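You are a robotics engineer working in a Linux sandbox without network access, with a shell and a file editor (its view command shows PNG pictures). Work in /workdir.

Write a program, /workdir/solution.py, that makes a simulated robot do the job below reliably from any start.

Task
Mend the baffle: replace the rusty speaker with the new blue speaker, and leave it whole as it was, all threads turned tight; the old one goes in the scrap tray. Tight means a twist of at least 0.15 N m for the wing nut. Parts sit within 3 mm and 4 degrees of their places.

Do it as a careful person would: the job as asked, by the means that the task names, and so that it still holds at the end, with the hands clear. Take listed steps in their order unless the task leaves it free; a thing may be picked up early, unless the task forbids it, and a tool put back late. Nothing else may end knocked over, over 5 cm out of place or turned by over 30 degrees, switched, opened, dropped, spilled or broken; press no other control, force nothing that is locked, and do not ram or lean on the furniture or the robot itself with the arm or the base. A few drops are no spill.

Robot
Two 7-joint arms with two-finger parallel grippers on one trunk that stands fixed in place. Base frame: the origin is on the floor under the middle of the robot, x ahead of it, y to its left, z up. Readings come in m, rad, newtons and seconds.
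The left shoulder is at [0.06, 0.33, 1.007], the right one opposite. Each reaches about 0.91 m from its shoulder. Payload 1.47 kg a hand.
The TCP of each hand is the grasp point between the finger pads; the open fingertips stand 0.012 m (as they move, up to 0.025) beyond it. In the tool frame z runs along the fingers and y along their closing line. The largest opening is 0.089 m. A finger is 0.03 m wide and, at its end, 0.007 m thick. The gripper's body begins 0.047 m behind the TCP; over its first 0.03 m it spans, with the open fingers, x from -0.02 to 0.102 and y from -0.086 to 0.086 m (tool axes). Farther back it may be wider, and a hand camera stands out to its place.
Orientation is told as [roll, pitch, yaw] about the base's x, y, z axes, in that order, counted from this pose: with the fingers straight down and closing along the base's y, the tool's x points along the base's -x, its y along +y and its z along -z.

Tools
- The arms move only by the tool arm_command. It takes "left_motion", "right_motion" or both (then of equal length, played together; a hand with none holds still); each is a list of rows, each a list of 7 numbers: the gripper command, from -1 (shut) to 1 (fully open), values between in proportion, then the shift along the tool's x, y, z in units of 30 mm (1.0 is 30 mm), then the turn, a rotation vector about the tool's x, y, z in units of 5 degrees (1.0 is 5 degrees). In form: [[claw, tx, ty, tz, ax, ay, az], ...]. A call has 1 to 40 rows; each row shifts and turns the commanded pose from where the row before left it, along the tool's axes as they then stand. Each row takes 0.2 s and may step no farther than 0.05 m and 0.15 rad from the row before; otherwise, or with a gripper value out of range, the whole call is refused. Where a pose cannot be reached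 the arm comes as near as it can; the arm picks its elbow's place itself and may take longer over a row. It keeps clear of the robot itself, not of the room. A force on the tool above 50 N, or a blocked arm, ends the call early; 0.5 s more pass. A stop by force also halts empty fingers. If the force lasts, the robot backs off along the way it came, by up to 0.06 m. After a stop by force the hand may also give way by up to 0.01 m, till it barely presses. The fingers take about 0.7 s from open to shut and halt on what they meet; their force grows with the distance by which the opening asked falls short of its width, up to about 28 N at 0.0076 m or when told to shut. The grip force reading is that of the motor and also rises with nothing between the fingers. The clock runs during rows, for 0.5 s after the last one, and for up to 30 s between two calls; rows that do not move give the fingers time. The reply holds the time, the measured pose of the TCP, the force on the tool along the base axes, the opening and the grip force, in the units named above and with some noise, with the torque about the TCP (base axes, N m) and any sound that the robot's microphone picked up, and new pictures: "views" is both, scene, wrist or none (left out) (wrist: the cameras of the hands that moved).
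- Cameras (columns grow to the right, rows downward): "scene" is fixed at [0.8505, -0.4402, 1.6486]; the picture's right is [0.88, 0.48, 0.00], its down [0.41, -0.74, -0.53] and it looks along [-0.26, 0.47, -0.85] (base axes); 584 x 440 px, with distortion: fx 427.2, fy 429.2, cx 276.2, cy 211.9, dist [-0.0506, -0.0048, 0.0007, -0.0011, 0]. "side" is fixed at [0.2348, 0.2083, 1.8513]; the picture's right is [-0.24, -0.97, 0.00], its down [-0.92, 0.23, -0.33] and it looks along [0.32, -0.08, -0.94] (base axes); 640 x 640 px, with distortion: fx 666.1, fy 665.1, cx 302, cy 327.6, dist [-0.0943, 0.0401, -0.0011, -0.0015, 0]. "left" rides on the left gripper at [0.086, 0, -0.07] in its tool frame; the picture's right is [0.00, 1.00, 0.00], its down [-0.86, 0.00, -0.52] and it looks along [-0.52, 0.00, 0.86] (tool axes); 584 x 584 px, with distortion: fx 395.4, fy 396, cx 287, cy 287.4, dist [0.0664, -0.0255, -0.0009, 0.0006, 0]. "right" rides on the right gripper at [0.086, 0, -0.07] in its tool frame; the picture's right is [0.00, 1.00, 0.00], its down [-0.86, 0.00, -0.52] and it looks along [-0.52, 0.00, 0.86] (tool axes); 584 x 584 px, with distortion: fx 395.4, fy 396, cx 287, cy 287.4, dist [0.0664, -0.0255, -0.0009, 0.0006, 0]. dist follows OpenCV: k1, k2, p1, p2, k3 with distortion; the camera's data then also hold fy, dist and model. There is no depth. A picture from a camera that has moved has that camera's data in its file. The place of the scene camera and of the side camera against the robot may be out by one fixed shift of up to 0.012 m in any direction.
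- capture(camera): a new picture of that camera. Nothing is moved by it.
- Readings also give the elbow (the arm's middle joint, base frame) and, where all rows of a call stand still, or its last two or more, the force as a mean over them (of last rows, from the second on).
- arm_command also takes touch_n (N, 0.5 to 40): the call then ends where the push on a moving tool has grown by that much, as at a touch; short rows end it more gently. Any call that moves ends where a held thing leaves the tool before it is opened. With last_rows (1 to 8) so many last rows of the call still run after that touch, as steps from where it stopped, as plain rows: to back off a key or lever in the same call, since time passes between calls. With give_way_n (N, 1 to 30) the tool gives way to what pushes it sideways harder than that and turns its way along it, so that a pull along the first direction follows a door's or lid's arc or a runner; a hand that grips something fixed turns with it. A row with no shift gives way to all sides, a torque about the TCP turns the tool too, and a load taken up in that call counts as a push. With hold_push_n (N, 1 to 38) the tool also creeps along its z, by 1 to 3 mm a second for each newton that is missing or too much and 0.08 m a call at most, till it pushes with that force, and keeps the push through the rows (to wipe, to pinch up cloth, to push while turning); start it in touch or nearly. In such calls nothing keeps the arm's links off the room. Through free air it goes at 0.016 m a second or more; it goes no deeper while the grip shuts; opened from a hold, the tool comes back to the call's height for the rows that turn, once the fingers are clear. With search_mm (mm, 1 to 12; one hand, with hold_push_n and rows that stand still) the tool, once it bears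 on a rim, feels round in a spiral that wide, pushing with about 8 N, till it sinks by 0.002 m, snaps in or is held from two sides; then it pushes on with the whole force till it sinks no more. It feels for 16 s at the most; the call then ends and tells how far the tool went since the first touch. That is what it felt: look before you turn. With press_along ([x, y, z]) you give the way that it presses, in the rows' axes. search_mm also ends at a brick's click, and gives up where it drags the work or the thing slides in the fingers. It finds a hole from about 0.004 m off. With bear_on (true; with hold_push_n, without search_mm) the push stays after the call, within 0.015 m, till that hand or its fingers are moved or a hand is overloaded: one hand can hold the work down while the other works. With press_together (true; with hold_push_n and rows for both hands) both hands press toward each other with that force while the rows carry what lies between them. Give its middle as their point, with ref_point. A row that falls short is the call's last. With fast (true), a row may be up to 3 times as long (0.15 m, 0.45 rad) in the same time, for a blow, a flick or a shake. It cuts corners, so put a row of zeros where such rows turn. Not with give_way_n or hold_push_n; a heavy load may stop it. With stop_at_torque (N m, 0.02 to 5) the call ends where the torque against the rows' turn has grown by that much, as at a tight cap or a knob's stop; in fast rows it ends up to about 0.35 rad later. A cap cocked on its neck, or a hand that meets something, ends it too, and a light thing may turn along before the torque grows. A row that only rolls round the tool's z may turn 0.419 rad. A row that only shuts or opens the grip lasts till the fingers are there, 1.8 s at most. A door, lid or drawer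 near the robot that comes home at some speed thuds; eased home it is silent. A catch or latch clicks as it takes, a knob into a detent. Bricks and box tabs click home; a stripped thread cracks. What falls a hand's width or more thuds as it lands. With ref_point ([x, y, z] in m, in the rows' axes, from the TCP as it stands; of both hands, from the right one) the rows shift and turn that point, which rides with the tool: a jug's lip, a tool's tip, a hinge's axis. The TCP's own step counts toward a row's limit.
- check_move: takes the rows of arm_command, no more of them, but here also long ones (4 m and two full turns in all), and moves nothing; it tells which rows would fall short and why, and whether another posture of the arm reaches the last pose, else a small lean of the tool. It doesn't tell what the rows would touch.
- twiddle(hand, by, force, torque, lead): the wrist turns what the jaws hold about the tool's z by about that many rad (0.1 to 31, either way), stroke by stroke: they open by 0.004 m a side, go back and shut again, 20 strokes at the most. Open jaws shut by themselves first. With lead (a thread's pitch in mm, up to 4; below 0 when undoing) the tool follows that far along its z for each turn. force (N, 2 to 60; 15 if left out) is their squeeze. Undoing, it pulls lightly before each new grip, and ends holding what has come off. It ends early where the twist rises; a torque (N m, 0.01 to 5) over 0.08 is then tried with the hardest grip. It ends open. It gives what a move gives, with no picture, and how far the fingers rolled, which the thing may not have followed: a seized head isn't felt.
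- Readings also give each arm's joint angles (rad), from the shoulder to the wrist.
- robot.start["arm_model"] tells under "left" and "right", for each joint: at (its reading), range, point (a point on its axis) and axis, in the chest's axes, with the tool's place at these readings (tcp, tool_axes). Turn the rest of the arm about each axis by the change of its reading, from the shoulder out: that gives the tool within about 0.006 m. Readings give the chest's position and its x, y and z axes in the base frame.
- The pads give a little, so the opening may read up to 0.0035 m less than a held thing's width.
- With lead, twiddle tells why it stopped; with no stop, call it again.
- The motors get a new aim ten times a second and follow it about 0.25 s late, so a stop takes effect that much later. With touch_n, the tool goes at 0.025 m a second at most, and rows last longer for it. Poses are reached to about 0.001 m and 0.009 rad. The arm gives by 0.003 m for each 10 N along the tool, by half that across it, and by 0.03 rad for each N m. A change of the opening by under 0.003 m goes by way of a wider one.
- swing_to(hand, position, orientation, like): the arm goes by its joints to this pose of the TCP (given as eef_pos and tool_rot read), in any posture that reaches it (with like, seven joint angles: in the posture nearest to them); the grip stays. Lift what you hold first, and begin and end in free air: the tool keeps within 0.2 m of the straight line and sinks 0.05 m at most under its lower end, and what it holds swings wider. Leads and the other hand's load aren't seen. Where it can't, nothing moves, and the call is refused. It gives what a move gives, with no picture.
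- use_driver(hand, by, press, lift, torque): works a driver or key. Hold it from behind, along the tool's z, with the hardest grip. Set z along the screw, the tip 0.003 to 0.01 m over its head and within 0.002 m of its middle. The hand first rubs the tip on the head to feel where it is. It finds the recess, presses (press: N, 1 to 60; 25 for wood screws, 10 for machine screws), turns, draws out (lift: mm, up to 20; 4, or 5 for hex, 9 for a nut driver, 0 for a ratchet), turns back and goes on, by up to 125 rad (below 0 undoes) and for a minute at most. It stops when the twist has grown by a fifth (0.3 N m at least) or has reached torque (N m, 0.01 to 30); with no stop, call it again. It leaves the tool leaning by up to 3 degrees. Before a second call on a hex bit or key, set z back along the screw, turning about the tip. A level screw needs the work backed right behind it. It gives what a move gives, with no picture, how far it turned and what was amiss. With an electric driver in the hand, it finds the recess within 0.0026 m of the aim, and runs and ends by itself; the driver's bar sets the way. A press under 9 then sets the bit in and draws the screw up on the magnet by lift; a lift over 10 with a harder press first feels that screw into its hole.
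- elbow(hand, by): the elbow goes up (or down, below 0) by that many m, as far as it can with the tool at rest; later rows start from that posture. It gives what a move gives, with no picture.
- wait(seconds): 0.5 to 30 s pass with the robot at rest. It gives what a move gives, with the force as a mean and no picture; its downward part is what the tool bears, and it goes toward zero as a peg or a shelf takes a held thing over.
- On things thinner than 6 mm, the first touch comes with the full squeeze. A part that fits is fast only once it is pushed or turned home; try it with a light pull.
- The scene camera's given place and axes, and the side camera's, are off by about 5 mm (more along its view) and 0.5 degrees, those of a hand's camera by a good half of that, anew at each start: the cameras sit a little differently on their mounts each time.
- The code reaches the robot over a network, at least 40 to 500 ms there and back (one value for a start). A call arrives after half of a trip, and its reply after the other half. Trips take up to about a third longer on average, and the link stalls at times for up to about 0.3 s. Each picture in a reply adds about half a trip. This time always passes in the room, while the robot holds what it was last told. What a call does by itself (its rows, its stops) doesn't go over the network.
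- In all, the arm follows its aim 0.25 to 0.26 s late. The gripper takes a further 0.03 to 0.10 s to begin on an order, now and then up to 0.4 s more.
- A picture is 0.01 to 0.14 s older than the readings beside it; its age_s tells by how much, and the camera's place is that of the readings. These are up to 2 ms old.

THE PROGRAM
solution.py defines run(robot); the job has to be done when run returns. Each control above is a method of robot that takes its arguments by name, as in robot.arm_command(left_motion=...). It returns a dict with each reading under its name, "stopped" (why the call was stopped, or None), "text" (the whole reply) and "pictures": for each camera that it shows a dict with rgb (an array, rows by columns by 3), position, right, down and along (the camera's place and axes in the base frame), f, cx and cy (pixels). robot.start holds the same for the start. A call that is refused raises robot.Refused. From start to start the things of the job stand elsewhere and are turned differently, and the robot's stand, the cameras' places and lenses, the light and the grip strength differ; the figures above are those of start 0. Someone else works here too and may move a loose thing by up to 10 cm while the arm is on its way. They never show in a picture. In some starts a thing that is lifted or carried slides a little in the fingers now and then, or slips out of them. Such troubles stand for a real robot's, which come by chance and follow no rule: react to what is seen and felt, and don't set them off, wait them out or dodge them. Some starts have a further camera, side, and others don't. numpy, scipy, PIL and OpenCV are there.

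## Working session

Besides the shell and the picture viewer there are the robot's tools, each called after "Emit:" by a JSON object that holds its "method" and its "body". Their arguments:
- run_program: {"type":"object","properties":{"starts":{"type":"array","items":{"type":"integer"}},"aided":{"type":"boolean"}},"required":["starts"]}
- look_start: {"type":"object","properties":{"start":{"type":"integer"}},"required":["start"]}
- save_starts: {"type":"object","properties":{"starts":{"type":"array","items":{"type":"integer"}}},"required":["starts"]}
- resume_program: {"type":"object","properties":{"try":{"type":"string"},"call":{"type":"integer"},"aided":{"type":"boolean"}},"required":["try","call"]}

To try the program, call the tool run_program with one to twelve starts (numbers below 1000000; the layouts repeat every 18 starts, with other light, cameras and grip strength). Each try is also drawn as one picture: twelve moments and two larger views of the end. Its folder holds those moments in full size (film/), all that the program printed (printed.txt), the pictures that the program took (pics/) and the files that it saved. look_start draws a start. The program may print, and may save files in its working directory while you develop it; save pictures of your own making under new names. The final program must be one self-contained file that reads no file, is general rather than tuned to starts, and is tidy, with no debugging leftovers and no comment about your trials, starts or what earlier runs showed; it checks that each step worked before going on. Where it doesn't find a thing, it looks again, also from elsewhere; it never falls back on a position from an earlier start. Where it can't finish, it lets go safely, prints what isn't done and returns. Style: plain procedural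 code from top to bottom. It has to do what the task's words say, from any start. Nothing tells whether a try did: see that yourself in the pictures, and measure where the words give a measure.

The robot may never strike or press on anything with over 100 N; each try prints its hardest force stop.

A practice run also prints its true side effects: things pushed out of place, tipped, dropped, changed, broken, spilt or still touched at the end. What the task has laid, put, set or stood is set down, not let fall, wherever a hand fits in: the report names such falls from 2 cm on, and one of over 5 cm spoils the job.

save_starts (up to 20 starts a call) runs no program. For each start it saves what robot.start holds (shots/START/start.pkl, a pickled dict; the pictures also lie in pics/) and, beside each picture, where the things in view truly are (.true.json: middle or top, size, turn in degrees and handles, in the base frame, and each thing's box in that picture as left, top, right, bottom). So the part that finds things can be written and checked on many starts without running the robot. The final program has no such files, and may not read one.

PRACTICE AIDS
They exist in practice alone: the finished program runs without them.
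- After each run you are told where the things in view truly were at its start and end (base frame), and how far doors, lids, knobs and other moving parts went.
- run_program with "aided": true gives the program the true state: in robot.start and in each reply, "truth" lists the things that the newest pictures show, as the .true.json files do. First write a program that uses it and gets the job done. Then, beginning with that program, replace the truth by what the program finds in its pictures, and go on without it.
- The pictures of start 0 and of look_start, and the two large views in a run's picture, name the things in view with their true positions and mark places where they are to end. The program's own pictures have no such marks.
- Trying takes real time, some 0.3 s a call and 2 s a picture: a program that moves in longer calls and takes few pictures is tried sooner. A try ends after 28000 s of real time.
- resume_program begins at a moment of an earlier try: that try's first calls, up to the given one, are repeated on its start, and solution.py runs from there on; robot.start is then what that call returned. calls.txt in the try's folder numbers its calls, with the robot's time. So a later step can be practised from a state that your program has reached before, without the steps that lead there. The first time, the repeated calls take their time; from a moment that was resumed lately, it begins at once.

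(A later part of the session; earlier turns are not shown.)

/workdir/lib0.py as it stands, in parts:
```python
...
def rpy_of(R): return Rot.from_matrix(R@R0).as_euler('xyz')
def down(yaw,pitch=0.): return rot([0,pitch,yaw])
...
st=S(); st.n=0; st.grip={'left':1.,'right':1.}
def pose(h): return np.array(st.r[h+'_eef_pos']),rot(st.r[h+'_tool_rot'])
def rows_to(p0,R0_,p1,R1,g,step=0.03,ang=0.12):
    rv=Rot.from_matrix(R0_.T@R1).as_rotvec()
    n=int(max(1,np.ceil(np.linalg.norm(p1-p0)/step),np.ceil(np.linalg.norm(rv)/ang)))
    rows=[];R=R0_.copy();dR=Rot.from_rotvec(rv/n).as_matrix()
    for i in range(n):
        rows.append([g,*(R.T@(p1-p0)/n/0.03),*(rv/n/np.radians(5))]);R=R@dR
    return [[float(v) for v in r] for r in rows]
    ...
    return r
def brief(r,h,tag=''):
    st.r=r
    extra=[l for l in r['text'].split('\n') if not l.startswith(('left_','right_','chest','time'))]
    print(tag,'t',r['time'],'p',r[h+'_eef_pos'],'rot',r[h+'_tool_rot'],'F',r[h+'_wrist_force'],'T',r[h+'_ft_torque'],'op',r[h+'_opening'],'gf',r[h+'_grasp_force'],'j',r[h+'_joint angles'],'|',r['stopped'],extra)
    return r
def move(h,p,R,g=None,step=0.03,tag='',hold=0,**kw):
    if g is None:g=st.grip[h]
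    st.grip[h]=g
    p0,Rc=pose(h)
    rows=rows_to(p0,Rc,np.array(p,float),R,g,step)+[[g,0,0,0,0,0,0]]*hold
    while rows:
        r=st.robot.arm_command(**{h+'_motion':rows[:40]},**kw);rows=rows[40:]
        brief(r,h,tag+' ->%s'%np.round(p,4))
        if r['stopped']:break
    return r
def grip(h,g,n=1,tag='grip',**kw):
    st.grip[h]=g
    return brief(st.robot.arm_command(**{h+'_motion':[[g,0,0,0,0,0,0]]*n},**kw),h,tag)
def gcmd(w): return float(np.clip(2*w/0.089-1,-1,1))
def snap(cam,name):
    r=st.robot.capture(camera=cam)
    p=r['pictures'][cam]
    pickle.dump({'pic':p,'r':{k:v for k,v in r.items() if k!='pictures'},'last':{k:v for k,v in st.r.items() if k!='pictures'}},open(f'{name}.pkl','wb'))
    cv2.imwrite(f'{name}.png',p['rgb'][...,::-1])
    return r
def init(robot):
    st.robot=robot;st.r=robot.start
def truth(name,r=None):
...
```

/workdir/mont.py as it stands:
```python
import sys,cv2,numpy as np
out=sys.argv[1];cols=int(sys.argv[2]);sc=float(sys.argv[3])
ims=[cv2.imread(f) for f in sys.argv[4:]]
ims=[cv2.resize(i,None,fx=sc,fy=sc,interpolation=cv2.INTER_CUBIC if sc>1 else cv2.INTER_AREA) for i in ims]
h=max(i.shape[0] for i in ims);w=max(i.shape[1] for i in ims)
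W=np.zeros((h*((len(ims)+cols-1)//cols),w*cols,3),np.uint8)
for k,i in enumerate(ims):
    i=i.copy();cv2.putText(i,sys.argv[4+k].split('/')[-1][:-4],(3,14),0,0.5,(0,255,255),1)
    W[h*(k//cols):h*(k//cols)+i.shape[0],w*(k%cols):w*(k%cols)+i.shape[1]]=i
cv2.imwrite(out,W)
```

View /workdir/pics/t.png

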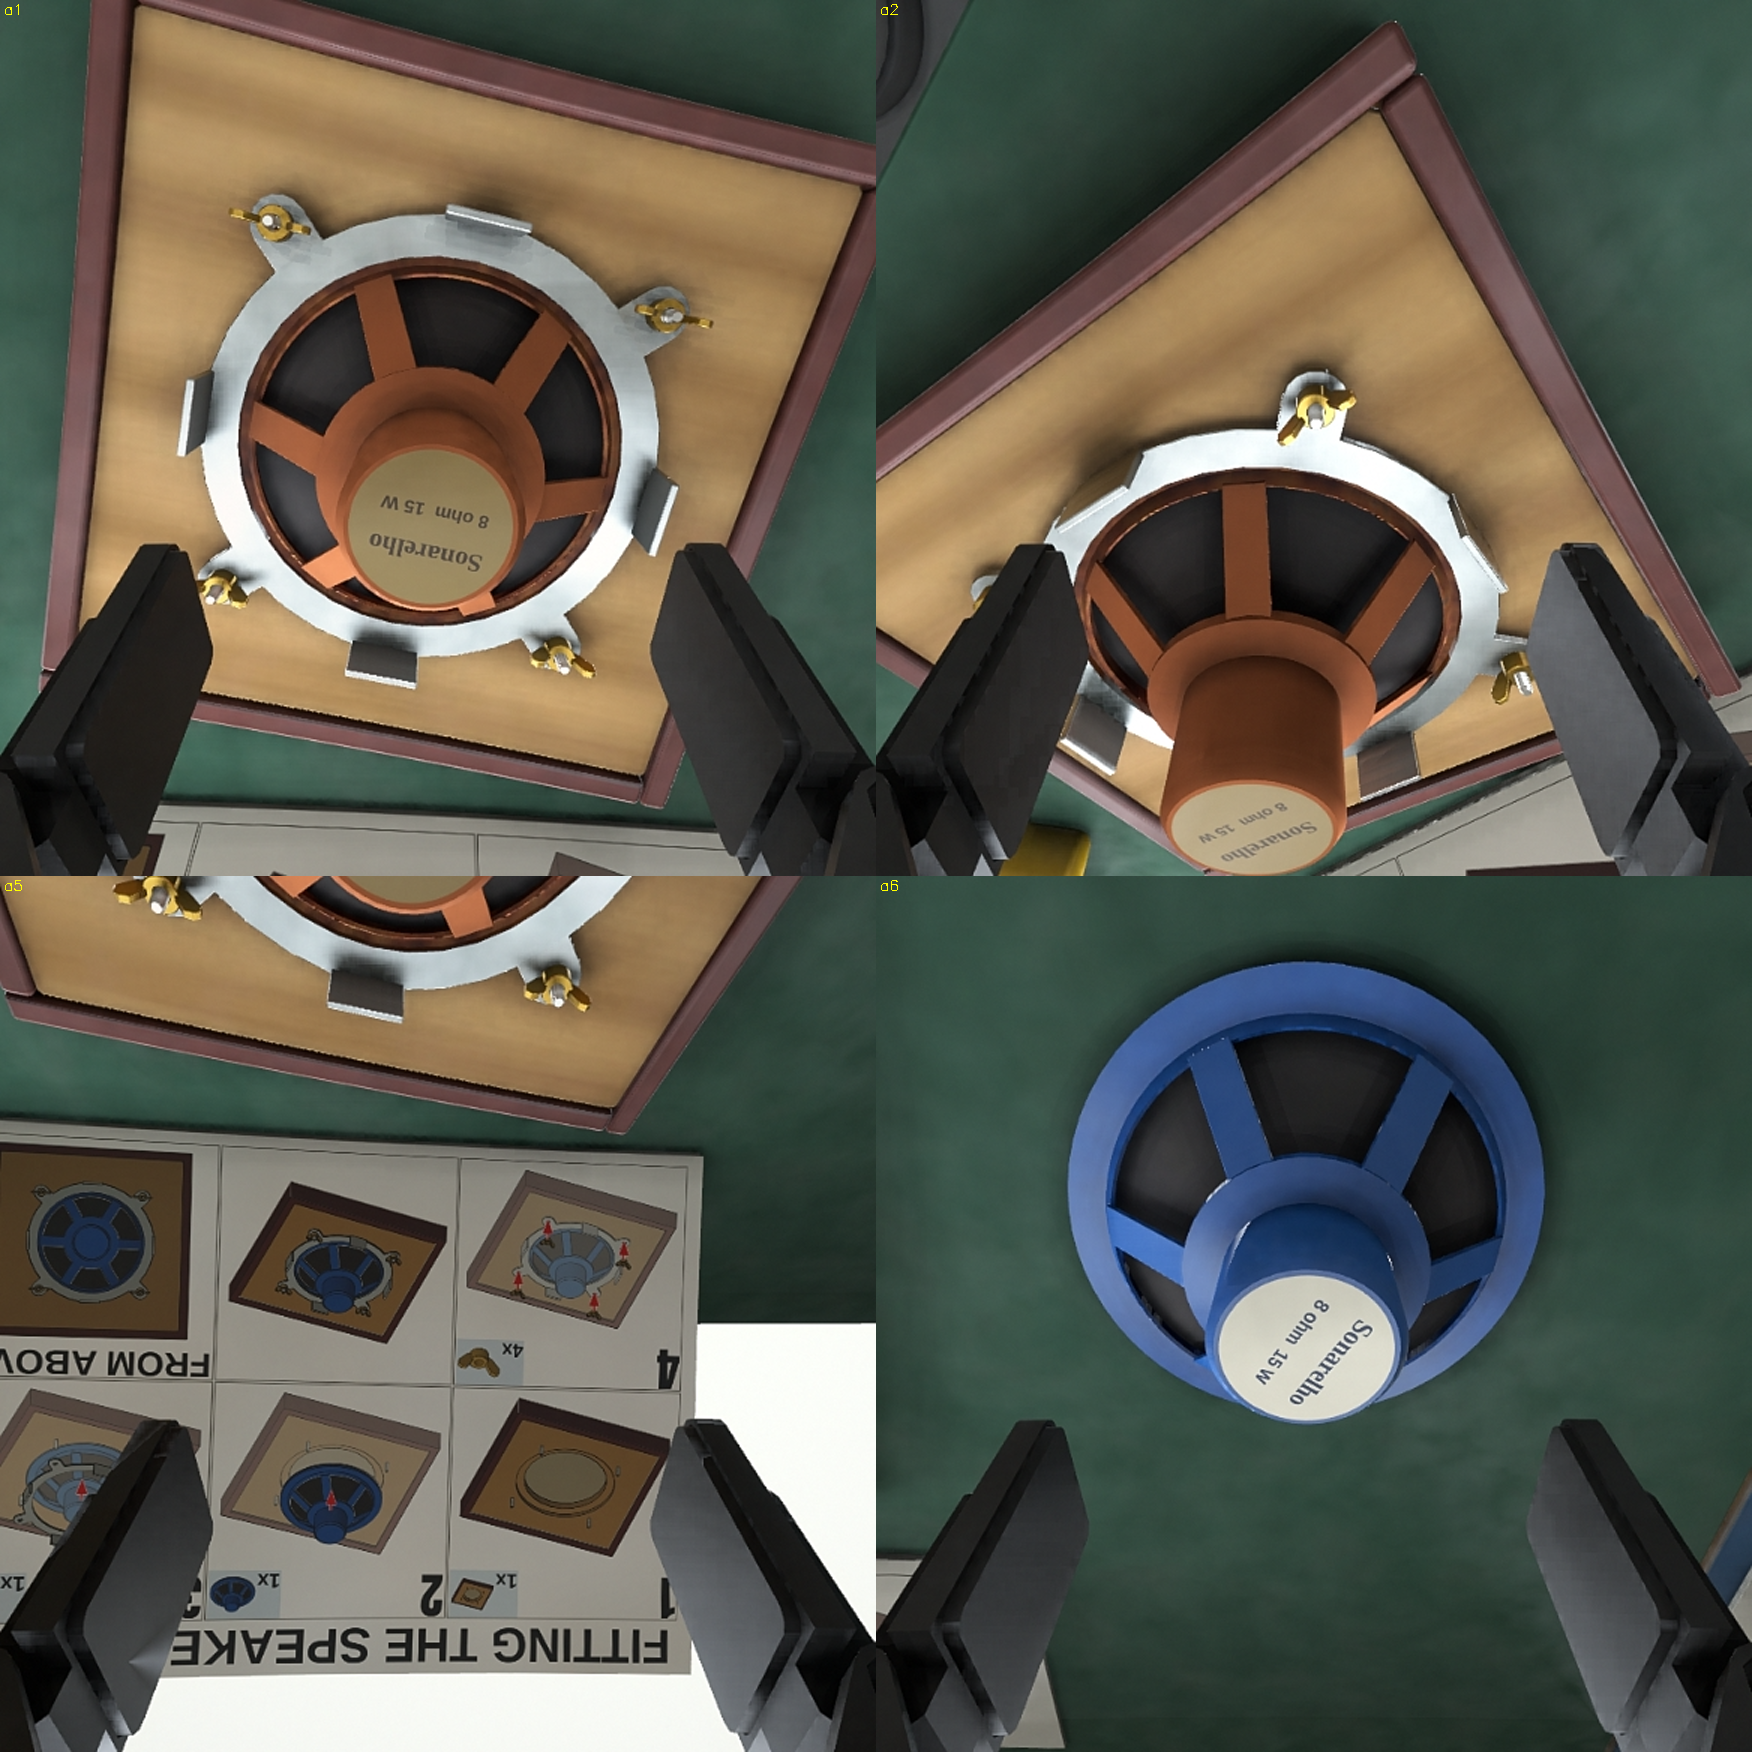

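```bash
cd /workdir; cat >> lib0.py <<'E'
def fk(m,q,chest):
    R=np.eye(3);t=np.zeros(3);pts=[];axs=[]
    for p,a,d in zip(np.array(m['point']),np.array(m['axis']),np.asarray(q)-np.array(m['at'])):
        a=a/np.linalg.norm(a)
        pts.append(R@p+t+chest);axs.append(R@a)
        Rj=Rot.from_rotvec(a*d).as_matrix()
        t=t+R@(p-Rj@p);R=R@Rj
    return R@np.array(m['tcp'])+t+chest,R@np.array(m['tool_axes']).T,np.array(pts),np.array(axs)
def ik(h,p,R,model=None,chest=np.array([0,0,1.007])):
    m=(model or st.robot.start['arm_model'])[h]
    s=1 if h=='left' else -1
    az=np.arctan2(p[1]-s*0.33,p[0]-0.06)
    yaw=np.arctan2(-R[1,0],-R[0,0])
    q=np.array([-s*az,0.7,0,1.2,0,1.2,(s*(yaw-az))%(2*np.pi)-np.pi])
    for i in range(60):
        pp,RR,pts,axs=fk(m,q,chest)
        e=np.r_[p-pp,0.3*Rot.from_matrix(R@RR.T).as_rotvec()]
        if np.linalg.norm(e)<1e-5:break
        J=np.r_[np.cross(axs,pp-pts).T,0.3*axs.T];J[:,2]=0
        q+=J.T@np.linalg.solve(J@J.T+1e-4*np.eye(6),e)*min(1,0.1/np.linalg.norm(e))
    return q,np.linalg.norm(e)
def swing(h,p,R,tag='swing'):
    q,e=ik(h,np.array(p,float),R)
    print('ik',q.round(2),e)
    return brief(st.robot.swing_to(hand=h,position=[float(v) for v in p],orientation=[float(v) for v in rpy_of(R)],like=[float(v) for v in q]),h,tag)
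E
python3 - <<'E'
exec(open('/workdir/lib0.py').read())
s=pickle.load(open('/workdir/shots/0/start.pkl','rb'))
m=s['arm_model']
for h,sg in (('left',1),('right',-1)):
  for d in (0.4,0.5,0.6,0.68,0.7,0.71,0.72,0.73):
    q,e=ik(h,np.array([0.06+d*np.cos(.3),sg*(0.33-d*np.sin(.3)),0.80]),down(np.pi),m)
    print(h,d,q.round(2),round(e,4))
E
cat > body.py <<'E'
def run(robot):
    init(robot)
    h='left'
    move('right',[0.4,-0.3,1.05],down(0))
    swing(h,[0.5,0.45,0.9],down(1.5))
    for w in (0.089,0.06,0.03,0.012,0.0):
        grip(h,gcmd(w))
        move(h,[0.5,0.45,0.775],down(1.5))
        move(h,[0.5,0.45,0.745],down(1.5),touch_n=3,step=0.002,tag='touch %f'%w)
        snap(h,'t%d'%(w*1000))
        move(h,[0.5,0.45,0.78],down(1.5))
    n=np.array([0.569,0.280])
    Y=down(np.radians(77))
    move(h,[0.5,0.45,0.9],down(1.5),g=gcmd(0.03))
    move(h,[*n,0.88],Y)
    move(h,[*n,0.83],Y)
    snap(h,'b0')
    move(h,[*n,0.805],Y,touch_n=3)
    snap(h,'b1')
    grip(h,-1)
    snap(h,'b2');snap('scene','b3')
    for i in range(3):
        brief(robot.twiddle(hand=h,by=-6.28,lead=-1.0),h,'twiddle')
        snap(h,'c%d'%i)
E
cat lib0.py body.py > solution.py
```

```text
left 0.4 [ 0.3   0.08  0.    2.5  -0.    0.56  0.3 ] 0.0
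left 0.5 [ 0.3   0.35  0.    2.12 -0.    0.68  0.3 ] 0.0
left 0.6 [ 0.3   0.63  0.    1.66 -0.    0.85  0.3 ] 0.0
left 0.68 [ 0.3   0.93  0.    1.14 -0.    1.08  0.3 ] 0.0
left 0.7 [ 0.3   1.04  0.    0.94 -0.    1.16  0.3 ] 0.0
left 0.71 [ 0.3   1.11  0.    0.81 -0.    1.22  0.3 ] 0.0
left 0.72 [ 0.3   1.22  0.    0.61 -0.    1.31  0.3 ] 0.0
left 0.73 [ 0.3   1.27  0.    0.52 -0.    1.35  0.3 ] 0.0063
right 0.4 [ 0.3   0.08  0.    2.5  -0.    0.56  0.3 ] 0.0
right 0.5 [ 0.3   0.35  0.    2.12 -0.    0.68  0.3 ] 0.0
right 0.6 [ 0.3   0.63  0.    1.66 -0.    0.85  0.3 ] 0.0
right 0.68 [ 0.3   0.93  0.    1.14 -0.    1.08  0.3 ] 0.0
right 0.7 [ 0.3   1.04  0.    0.94 -0.    1.16  0.3 ] 0.0
right 0.71 [ 0.3   1.11  0.    0.81 -0.    1.22  0.3 ] 0.0
right 0.72 [ 0.3   1.22  0.    0.61 -0.    1.31  0.3 ] 0.0
right 0.73 [ 0.3   1.27  0.    0.52 -0.    1.35  0.3 ] 0.0064
```

Emit:
{"method": "run_program", "body": {"starts": [0], "aided": true}}

```text
start 0: the program ran to its end; ended at 138 s after 42 calls; force stops 0; side effects: none; picture: runs/003_start0/film.png
truly, at the start (base frame, m): baffle board middle [0.621, 0.197, 0.764], turned -103.0 degrees; blue speaker middle [0.645, 0.507, 0.78], turned -34.0 degrees; clamp ring middle [0.621, 0.197, 0.783], turned -103.0 degrees; wing nut middle [0.674, 0.114, 0.782], turned -103.0 degrees; wing nut middle [0.704, 0.249, 0.782], turned -103.0 degrees; wing nut middle [0.569, 0.28, 0.782], turned -103.0 degrees; wing nut middle [0.538, 0.145, 0.782], turned -103.0 degrees; rusty speaker middle [0.621, 0.197, 0.804], turned -103.0 degrees; scrap top [0.625, -0.173, 0.744], turned -64.0 degrees; scrap tray middle [0.625, -0.173, 0.755], turned -64.0 degrees
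truly, at the end (base frame, m): baffle board middle [0.621, 0.197, 0.764], turned -103.0 degrees; blue speaker middle [0.645, 0.507, 0.78], turned -34.0 degrees; clamp ring middle [0.621, 0.197, 0.783], turned -103.0 degrees; wing nut middle [0.673, 0.114, 0.782], turned -103.0 degrees; wing nut middle [0.704, 0.249, 0.782], turned -103.0 degrees; wing nut middle [0.569, 0.28, 0.782], turned 71.0 degrees; wing nut middle [0.538, 0.145, 0.782], turned -103.0 degrees; rusty speaker middle [0.621, 0.197, 0.804], turned -103.0 degrees; scrap top [0.625, -0.173, 0.744], turned -64.0 degrees; leaflet middle [0.91, 0.146, 0.873], turned -94.0 degrees; scrap tray middle [0.625, -0.173, 0.755], turned -64.0 degrees
nts allow a turn about the tool's z of: [1.92, -5.76]", "stopped in row 8 (left hand): the force on the tool changed by as much as was asked; the commanded pose now lies on the row's line, as far along as the tool got"]
 ->[0.5  0.45 0.78] t 32.0 p [0.4996, 0.45, 0.7805] rot [0.003, 0.002, 1.499] F [0.6, 0.3, 0.9] T [0.03, -0.02, 0.02] op 0.0001 gf 23.0 j [-0.105, 0.281, -0.159, 2.295, 0.084, 0.574, -1.969] | None ["left joints allow a turn about the tool's z of: [1.222, -5.76]"]
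 ->[0.5  0.45 0.9 ] t 33.4 p [0.5013, 0.4508, 0.8991] rot [0.002, 0.002, 1.499] F [-0.4, -0.1, 0.5] T [0.01, 0.05, 0.0] op 0.0301 gf 0.0 j [-0.098, 0.044, -0.171, 2.194, 0.01, 0.906, -1.918] | None ["left joints allow a turn about the tool's z of: [1.047, -4.887]"]
 ->[0.569 0.28  0.88 ] t 35.4 p [0.5691, 0.2802, 0.8813] rot [0.004, -0.004, 1.349] F [0.0, 0.0, -0.2] T [0.01, 0.0, -0.02] op 0.0301 gf 0.0 j [0.096, 0.236, 0.003, 2.004, -0.005, 0.906, -1.689] | None ["left joints allow a turn about the tool's z of: [1.396, -4.887]"]
 ->[0.569 0.28  0.83 ] t 36.4 p [0.5698, 0.2802, 0.8295] rot [-0.005, 0.004, 1.349] F [0.9, -0.2, -0.2] T [-0.01, -0.01, -0.02] op 0.0301 gf 0.0 j [0.087, 0.319, 0.009, 2.056, 0.002, 0.761, -1.698] | None ["left joints allow a turn about the tool's z of: [1.396, -5.411]"]
 ->[0.569 0.28  0.805] t 38.2 p [0.5682, 0.279, 0.8048] rot [0.0, -0.003, 1.34] F [-0.3, -0.2, -0.2] T [-0.04, -0.01, 0.05] op 0.0301 gf 0.0 j [0.091, 0.365, 0.01, 2.072, -0.01, 0.705, -1.693] | None ["left joints allow a turn about the tool's z of: [2.094, -5.411]"]
grip t 39.6 p [0.5691, 0.2791, 0.8067] rot [-0.002, -0.003, 1.34] F [-0.7, -0.8, 2.7] T [0.05, 0.03, 0.01] op 0.0049 gf 26.6 j [0.091, 0.361, 0.01, 2.07, -0.01, 0.707, -1.695] | None ["left joints allow a turn about the tool's z of: [2.094, -5.411]"]
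twiddle t 63.5 p [0.5693, 0.2804, 0.8072] rot [-0.003, 0.005, -1.808] F [-0.1, 0.3, 0.9] T [0.02, -0.03, 0.02] op 0.013 gf 0.1 j [0.497, 0.396, -0.417, 2.058, 0.227, 0.733, 1.272] | None ['fingers rolled: -6.283', 'strokes: 3']
twiddle t 97.6 p [0.5693, 0.2795, 0.8081] rot [-0.007, 0.01, -1.817] F [-0.6, -0.7, -0.3] T [0.01, -0.01, 0.04] op 0.013 gf 0.0 j [0.426, 0.384, -0.337, 2.058, 0.169, 0.731, 1.309] | None ['fingers rolled: -6.283', 'strokes: 4']
twiddle t 137.8 p [0.5689, 0.2788, 0.8084] rot [-0.008, 0.01, -1.826] F [0.4, -0.2, -0.5] T [0.02, -0.03, -0.02] op 0.013 gf 0.1 j [0.407, 0.382, -0.316, 2.056, 0.154, 0.735, 1.312] | None ['fingers rolled: -6.283', 'strokes: 4']
```

```bash
cd /workdir; R=$(ls -d runs/* | tail -1); cat $R/printed.txt | cut -c1-420
```

```text
 ->[ 0.4  -0.3   1.05] t 2.5 p [0.4029, -0.2995, 1.0507] rot [0.002, 0.0, 0.0] F [-0.2, -0.4, -0.4] T [-0.02, 0.03, 0.01] op 0.0889 gf 0.1 j [0.445, -0.482, -0.284, 2.238, -0.131, 1.37, -2.923] | None ["right joints allow a turn about the tool's z of: [6.283, -0.175]"]
ik [-0.27  0.04  0.    2.2  -0.    0.9  -1.91] 3.2363108392077723e-07
swing t 4.8 p [0.5001, 0.4497, 0.8998] rot [0.0, 0.002, 1.503] F [0.2, 0.1, 0.4] T [0.01, 0.01, 0.01] op 0.0888 gf 0.1 j [-0.059, 0.038, -0.209, 2.201, 0.012, 0.904, -1.915] | None []
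grip t 5.7 p [0.5001, 0.4495, 0.9] rot [0.0, 0.002, 1.501] F [-0.3, 0.5, 0.7] T [-0.04, 0.02, 0.01] op 0.0888 gf 0.1 j [-0.058, 0.037, -0.209, 2.201, 0.01, 0.906, -1.915] | None ["left joints allow a turn about the tool's z of: [1.047, -4.887]"]
 ->[0.5   0.45  0.775] t 7.2 p [0.5013, 0.4515, 0.7731] rot [0.002, 0.0, 1.499] F [-0.8, -0.5, 0.0] T [0.05, -0.01, -0.02] op 0.0888 gf 0.0 j [-0.086, 0.305, -0.178, 2.29, 0.099, 0.555, -1.983] | None ["left joints allow a turn about the tool's z of: [1.92, -5.76]"]
touch 0.089000 ->[0.5   0.45  0.745] t 10.6 p [0.4994, 0.4494, 0.7523] rot [0.0, -0.002, 1.499] F [-0.4, -0.3, -0.1] T [0.01, 0.04, 0.0] op 0.0888 gf 0.0 j [-0.094, 0.353, -0.162, 2.302, 0.115, 0.494, -1.991] | stopped in row 14 (left hand): the force on the tool changed by as much as was asked; the commanded pose now lies on the row's line, as far along as the tool got ["left joints allow a turn about the tool's z o
 ->[0.5  0.45 0.78] t 11.6 p [0.5003, 0.4487, 0.7794] rot [-0.002, -0.002, 1.5] F [0.2, 0.8, -1.2] T [0.0, 0.01, 0.02] op 0.0888 gf 0.1 j [-0.084, 0.283, -0.175, 2.299, 0.087, 0.564, -1.969] | None ["left joints allow a turn about the tool's z of: [1.222, -5.76]"]
grip t 12.8 p [0.5007, 0.4488, 0.7797] rot [-0.002, -0.002, 1.5] F [-0.6, -0.7, -0.1] T [0.03, -0.01, -0.04] op 0.06 gf 0.1 j [-0.086, 0.283, -0.175, 2.299, 0.087, 0.565, -1.969] | None ["left joints allow a turn about the tool's z of: [1.222, -5.76]"]
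 ->[0.5   0.45  0.775] t 13.6 p [0.4993, 0.4507, 0.7752] rot [0.0, -0.002, 1.5] F [-0.6, -0.1, -0.1] T [0.0, -0.02, -0.03] op 0.06 gf 0.1 j [-0.091, 0.293, -0.173, 2.3, 0.093, 0.553, -1.977] | None ["left joints allow a turn about the tool's z of: [1.222, -5.76]"]
touch 0.060000 ->[0.5   0.45  0.745] t 16.1 p [0.4991, 0.4507, 0.7611] rot [0.0, -0.002, 1.5] F [0.3, 0.1, 0.3] T [0.0, -0.02, -0.01] op 0.06 gf 0.4 j [-0.098, 0.33, -0.164, 2.302, 0.105, 0.515, -1.986] | stopped in row 9 (left hand): the force on the tool changed by as much as was asked; the commanded pose now lies on the row's line, as far along as the tool got ["left joints allow a turn about the tool's z of: [1.9
 ->[0.5  0.45 0.78] t 17.1 p [0.4998, 0.4508, 0.7791] rot [-0.005, 0.005, 1.499] F [0.2, 0.4, -0.7] T [0.03, 0.05, -0.03] op 0.06 gf 0.2 j [-0.101, 0.283, -0.166, 2.299, 0.099, 0.562, -1.986] | None ["left joints allow a turn about the tool's z of: [1.222, -5.76]"]
grip t 18.3 p [0.4995, 0.4508, 0.779] rot [-0.004, 0.005, 1.499] F [-0.3, 0.1, 0.5] T [0.02, -0.01, 0.01] op 0.0301 gf 0.0 j [-0.101, 0.283, -0.166, 2.299, 0.099, 0.562, -1.986] | None ["left joints allow a turn about the tool's z of: [1.222, -5.76]"]
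 ->[0.5   0.45  0.775] t 19.1 p [0.4995, 0.4494, 0.7757] rot [0.0, -0.002, 1.499] F [0.5, -0.4, 0.5] T [-0.02, -0.01, 0.0] op 0.0301 gf 0.1 j [-0.093, 0.291, -0.169, 2.3, 0.089, 0.555, -1.97] | None ["left joints allow a turn about the tool's z of: [1.222, -5.76]"]
touch 0.030000 ->[0.5   0.45  0.745] t 21.2 p [0.4998, 0.4505, 0.7649] rot [0.0, -0.002, 1.499] F [0.0, 0.7, -0.1] T [-0.01, 0.0, 0.01] op 0.0301 gf 0.0 j [-0.101, 0.321, -0.161, 2.297, 0.098, 0.529, -1.981] | stopped in row 8 (left hand): the force on the tool changed by as much as was asked; the commanded pose now lies on the row's line, as far along as the tool got ["left joints allow a turn about the tool's z of:
 ->[0.5  0.45 0.78] t 22.4 p [0.4987, 0.4495, 0.7805] rot [0.005, 0.002, 1.501] F [-0.5, 0.6, -1.2] T [-0.03, 0.02, 0.03] op 0.0301 gf 0.0 j [-0.096, 0.279, -0.166, 2.297, 0.086, 0.576, -1.97] | None ["left joints allow a turn about the tool's z of: [1.222, -5.76]"]
grip t 23.4 p [0.4986, 0.4497, 0.7804] rot [0.005, 0.002, 1.501] F [-0.7, 0.0, -0.7] T [0.01, -0.02, -0.02] op 0.012 gf 0.0 j [-0.098, 0.279, -0.166, 2.297, 0.086, 0.576, -1.97] | None ["left joints allow a turn about the tool's z of: [1.222, -5.76]"]
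 ->[0.5   0.45  0.775] t 24.2 p [0.5004, 0.4494, 0.7743] rot [0.0, -0.002, 1.501] F [-0.7, 1.2, -0.5] T [0.0, -0.04, -0.02] op 0.012 gf 0.1 j [-0.098, 0.297, -0.162, 2.297, 0.089, 0.553, -1.969] | None ["left joints allow a turn about the tool's z of: [1.222, -5.76]"]
touch 0.012000 ->[0.5   0.45  0.745] t 26.1 p [0.5014, 0.449, 0.7653] rot [0.0, -0.002, 1.499] F [-1.3, 0.2, 0.3] T [0.01, 0.0, 0.0] op 0.012 gf 0.0 j [-0.101, 0.323, -0.157, 2.295, 0.096, 0.529, -1.974] | stopped in row 6 (left hand): the force on the tool changed by as much as was asked; the commanded pose now lies on the row's line, as far along as the tool got ["left joints allow a turn about the tool's z of: [1.
 ->[0.5  0.45 0.78] t 27.1 p [0.5007, 0.452, 0.78] rot [-0.005, 0.005, 1.499] F [0.0, -0.2, -0.4] T [0.04, -0.01, -0.01] op 0.012 gf 0.1 j [-0.11, 0.284, -0.159, 2.295, 0.096, 0.565, -1.986] | None ["left joints allow a turn about the tool's z of: [1.222, -5.76]"]
grip t 28.0 p [0.5008, 0.4518, 0.78] rot [-0.005, 0.005, 1.499] F [-0.3, 0.4, -0.3] T [0.03, 0.01, 0.0] op 0.0001 gf 22.1 j [-0.11, 0.284, -0.159, 2.295, 0.096, 0.565, -1.986] | None ["left joints allow a turn about the tool's z of: [1.222, -5.76]"]
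 ->[0.5   0.45  0.775] t 28.8 p [0.5001, 0.4485, 0.7747] rot [0.0, -0.002, 1.5] F [0.1, -0.5, -0.8] T [-0.01, 0.0, -0.01] op 0.0001 gf 22.4 j [-0.099, 0.295, -0.159, 2.3, 0.086, 0.552, -1.967] | None ["left joints allow a turn about the tool's z of: [1.222, -5.76]"]
touch 0.000000 ->[0.5   0.45  0.745] t 31.0 p [0.4983, 0.4489, 0.7644] rot [0.0, -0.002, 1.5] F [0.2, -0.8, 0.3] T [-0.01, 0.0, 0.01] op 0.0001 gf 22.9 j [-0.106, 0.318, -0.154, 2.306, 0.094, 0.524, -1.976] | stopped in row 8 (left hand): the force on the tool changed by as much as was asked; the commanded pose now lies on the row's line, as far along as the tool got ["left joints allow a turn about the tool's z of: 
 ->[0.5  0.45 0.78] t 32.0 p [0.4996, 0.45, 0.7805] rot [0.003, 0.002, 1.499] F [0.6, 0.3, 0.9] T [0.03, -0.02, 0.02] op 0.0001 gf 23.0 j [-0.105, 0.281, -0.159, 2.295, 0.084, 0.574, -1.969] | None ["left joints allow a turn about the tool's z of: [1.222, -5.76]"]
 ->[0.5  0.45 0.9 ] t 33.4 p [0.5013, 0.4508, 0.8991] rot [0.002, 0.002, 1.499] F [-0.4, -0.1, 0.5] T [0.01, 0.05, 0.0] op 0.0301 gf 0.0 j [-0.098, 0.044, -0.171, 2.194, 0.01, 0.906, -1.918] | None ["left joints allow a turn about the tool's z of: [1.047, -4.887]"]
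 ->[0.569 0.28  0.88 ] t 35.4 p [0.5691, 0.2802, 0.8813] rot [0.004, -0.004, 1.349] F [0.0, 0.0, -0.2] T [0.01, 0.0, -0.02] op 0.0301 gf 0.0 j [0.096, 0.236, 0.003, 2.004, -0.005, 0.906, -1.689] | None ["left joints allow a turn about the tool's z of: [1.396, -4.887]"]
 ->[0.569 0.28  0.83 ] t 36.4 p [0.5698, 0.2802, 0.8295] rot [-0.005, 0.004, 1.349] F [0.9, -0.2, -0.2] T [-0.01, -0.01, -0.02] op 0.0301 gf 0.0 j [0.087, 0.319, 0.009, 2.056, 0.002, 0.761, -1.698] | None ["left joints allow a turn about the tool's z of: [1.396, -5.411]"]
 ->[0.569 0.28  0.805] t 38.2 p [0.5682, 0.279, 0.8048] rot [0.0, -0.003, 1.34] F [-0.3, -0.2, -0.2] T [-0.04, -0.01, 0.05] op 0.0301 gf 0.0 j [0.091, 0.365, 0.01, 2.072, -0.01, 0.705, -1.693] | None ["left joints allow a turn about the tool's z of: [2.094, -5.411]"]
grip t 39.6 p [0.5691, 0.2791, 0.8067] rot [-0.002, -0.003, 1.34] F [-0.7, -0.8, 2.7] T [0.05, 0.03, 0.01] op 0.0049 gf 26.6 j [0.091, 0.361, 0.01, 2.07, -0.01, 0.707, -1.695] | None ["left joints allow a turn about the tool's z of: [2.094, -5.411]"]
twiddle t 63.5 p [0.5693, 0.2804, 0.8072] rot [-0.003, 0.005, -1.808] F [-0.1, 0.3, 0.9] T [0.02, -0.03, 0.02] op 0.013 gf 0.1 j [0.497, 0.396, -0.417, 2.058, 0.227, 0.733, 1.272] | None ['fingers rolled: -6.283', 'strokes: 3']
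twiddle t 97.6 p [0.5693, 0.2795, 0.8081] rot [-0.007, 0.01, -1.817] F [-0.6, -0.7, -0.3] T [0.01, -0.01, 0.04] op 0.013 gf 0.0 j [0.426, 0.384, -0.337, 2.058, 0.169, 0.731, 1.309] | None ['fingers rolled: -6.283', 'strokes: 4']
twiddle t 137.8 p [0.5689, 0.2788, 0.8084] rot [-0.008, 0.01, -1.826] F [0.4, -0.2, -0.5] T [0.02, -0.03, -0.02] op 0.013 gf 0.1 j [0.407, 0.382, -0.316, 2.056, 0.154, 0.735, 1.312] | None ['fingers rolled: -6.283', 'strokes: 4']
```

```bash
cd /workdir; R=runs/003_start0; python3 mont.py pics/t.png 3 1 $R/b0.png $R/b1.png $R/b2.png $R/c0.png $R/c2.png $R/b3.png; ls -la --time-style=full-iso $R | awk '{print $7,$9}'
```

```text
 
18:55:34.069435874 .
18:49:31.349420672 ..
18:50:32.014759555 b0.pkl
18:50:32.057423216 b0.png
18:50:36.127178475 b1.pkl
18:50:36.161423388 b1.png
18:50:41.815486711 b2.pkl
18:50:41.849423627 b2.png
18:50:44.037847795 b3.pkl
18:50:44.061423719 b3.png
18:51:53.663900528 c0.pkl
18:51:53.693426638 c0.png
18:53:16.028987232 c1.pkl
18:53:16.057430090 c1.png
18:55:15.975932614 c2.pkl
18:55:16.001435117 c2.png
00:00:00.000000000 calls.txt
18:55:34.045435873 film
00:00:00.000000000 film.png
18:55:15.953565596 pics
18:55:13.945435031 printed.txt
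18:49:31.360428451 solution.py
18:50:23.233600880 t0.pkl
18:50:23.277422848 t0.png
18:50:14.161669697 t12.pkl
18:50:14.189422467 t12.png
18:50:06.649422151 t30.pkl
18:50:06.685422153 t30.png
18:49:58.134564835 t60.pkl
18:49:58.165421796 t60.png
18:49:48.797421403 t89.pkl
18:49:48.857421406 t89.png
```

View /workdir/pics/t.png

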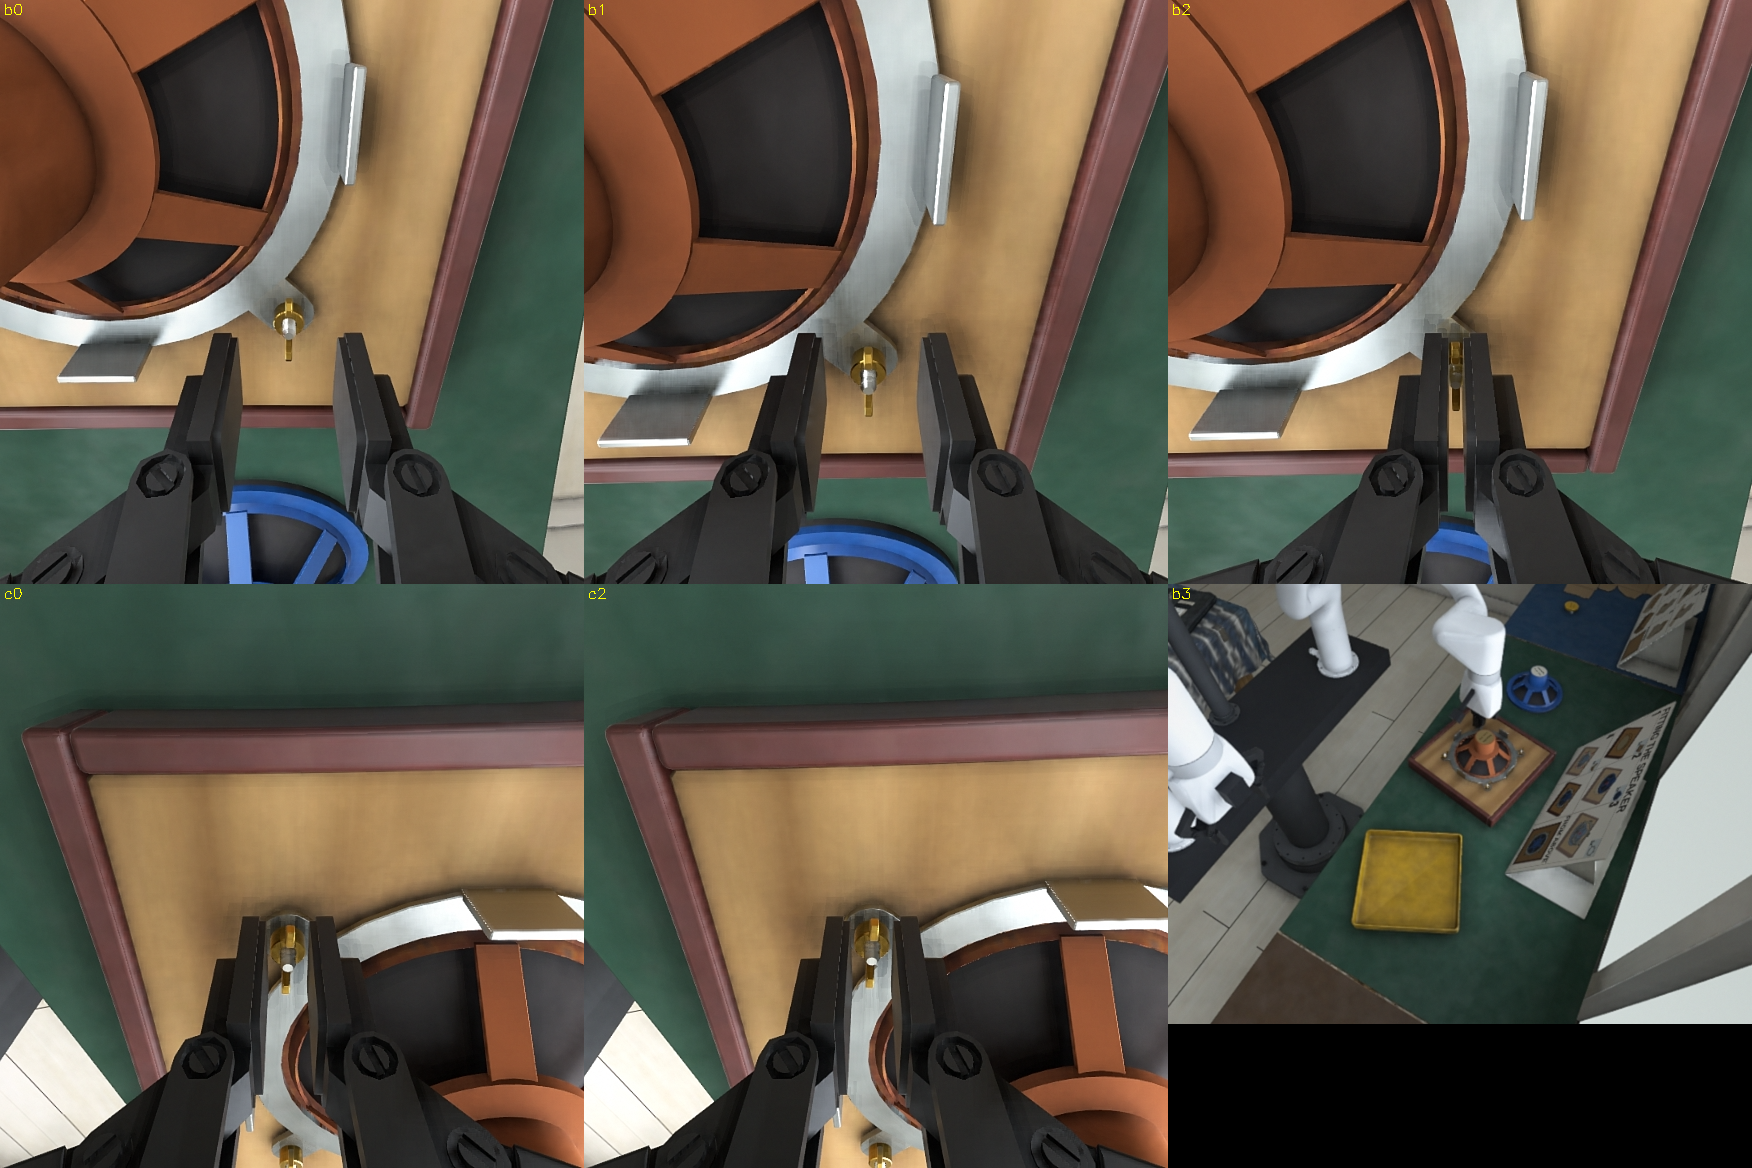

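```bash
cd /workdir; python3 - <<'E'
s=open('lib0.py').read()
a=s.index('def brief');b=s.index('def grip(')
s=s[:a]+'''def brief(r,h,tag=''):
    st.r=r
    extra=[l for l in r['text'].split('\\n') if not l.startswith(('left_','right_','chest','time','left joints allow','right joints allow'))]
    p,R=pose(h);cp,cR=st.cmd[h]
    print(tag,'t',r['time'],'p',r[h+'_eef_pos'],'e',((p-cp)*1000).round(1),'er',Rot.from_matrix(R@cR.T).as_rotvec().round(3),'F',r[h+'_wrist_force'],'T',r[h+'_ft_torque'],'op',r[h+'_opening'],'gf',r[h+'_grasp_force'],'j',np.round(r[h+'_joint angles'],2),'|',extra)
    return r
def play(h,rows,tag='',**kw):
    while rows:
        part=[[float(v) for v in x] for x in rows[:40]];rows=rows[40:]
        r=st.robot.arm_command(**{h+'_motion':part},**kw)
        p,R=st.cmd[h]
        for x in part:
            p=p+R@np.array(x[1:4])*0.03;R=R@Rot.from_rotvec(np.radians(5)*np.array(x[4:])).as_matrix()
        st.cmd[h]=(p,R);st.grip[h]=part[-1][0]
        brief(r,h,tag)
        if r['stopped'] or 'out of reach' in r['text'] or 'hold_push_n' in kw:
            st.cmd[h]=pose(h)
        if r['stopped']:break
    return r
def move(h,p,R,g=None,step=0.03,tag='',hold=0,**kw):
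    if g is None:g=st.grip[h]
    p0,Rc=st.cmd[h]
    return play(h,rows_to(p0,Rc,np.array(p,float),R,g,step)+[[g,0,0,0,0,0,0]]*hold,tag,**kw)
'''+s[b:]
s=s.replace("st.robot=robot;st.r=robot.start","st.robot=robot;st.r=robot.start;st.cmd={h:pose(h) for h in ('left','right')}")
s=s.replace("    print('ik',q.round(2),e)\n","    print('ik',q.round(2),e);st.cmd[h]=(np.array(p,float),R)\n")
s+='''
def find(name,r=None):
    return [t for t in (r or st.robot.start)['truth'] if t['name']==name]
def show(r,names=('wing nut',)):
    for t in r['truth']:
        if t['name'] in names: print('    ',t['name'],t['centre'],t['yaw'],t['tilt'],t['foot_top_z'])
'''
open('lib0.py','w').write(s)
E
cat > body.py <<'E'
def nuttest(robot):
    h='left'
    n=np.array([0.569,0.2798])
    Y=down(np.radians(77))
    swing(h,[*n,0.9],Y)
    move(h,[*n,0.83],Y,g=gcmd(0.032))
    move(h,[*n,0.8085],Y)
    grip(h,gcmd(0.008))
    snap(h,'b1')
    gs,go=gcmd(0.008),gcmd(0.032)
    a=np.pi/7/np.radians(5)
    for i in range(8):
        rows=[]
        for k in range(2):
            rows+=[[gs,0,0,-0.0004/7/0.03,0,0,-a]]*7+[[gs,0,0,0,0,0,0]]+[[go,0,0,0,0,0,0]]+[[go,0,0,0,0,0,a]]*7+[[go,0,0,0,0,0,0]]+[[gs,0,0,0,0,0,0]]*2
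        play(h,rows,'turn',fast=True)
        show(snap(h,'c%d'%i))
def dragtest(robot):
    h='left'
    c=np.array(find('baffle board')[0]['centre'][:2])
    Y=down(np.pi-0.3)
    move('right',[0.4,-0.3,1.05],down(0))
    swing(h,[*(c-[0.05,0]),1.0],Y)
    snap(h,'d0')
    move(h,[*c,0.9],Y)
    snap(h,'d1')
    move(h,[*c,0.838],Y)
    grip(h,-1)
    snap(h,'d2')
    for k in range(3):
        move(h,[*(c+np.array([-0.03,0.01])*(k+1)),0.838],Y,step=0.008)
    grip(h,1)
    move(h,[*(c+np.array([-0.09,0.03])),0.95],Y)
    show(snap(h,'d3'),('baffle board',))
    show(snap('side','d4'),('baffle board',))
def run(robot):
    init(robot)
    if find('baffle board')[0]['centre'][0]<0.65:nuttest(robot)
    else:dragtest(robot)
E
cat lib0.py body.py > solution.py
```

```text
(no output)
```

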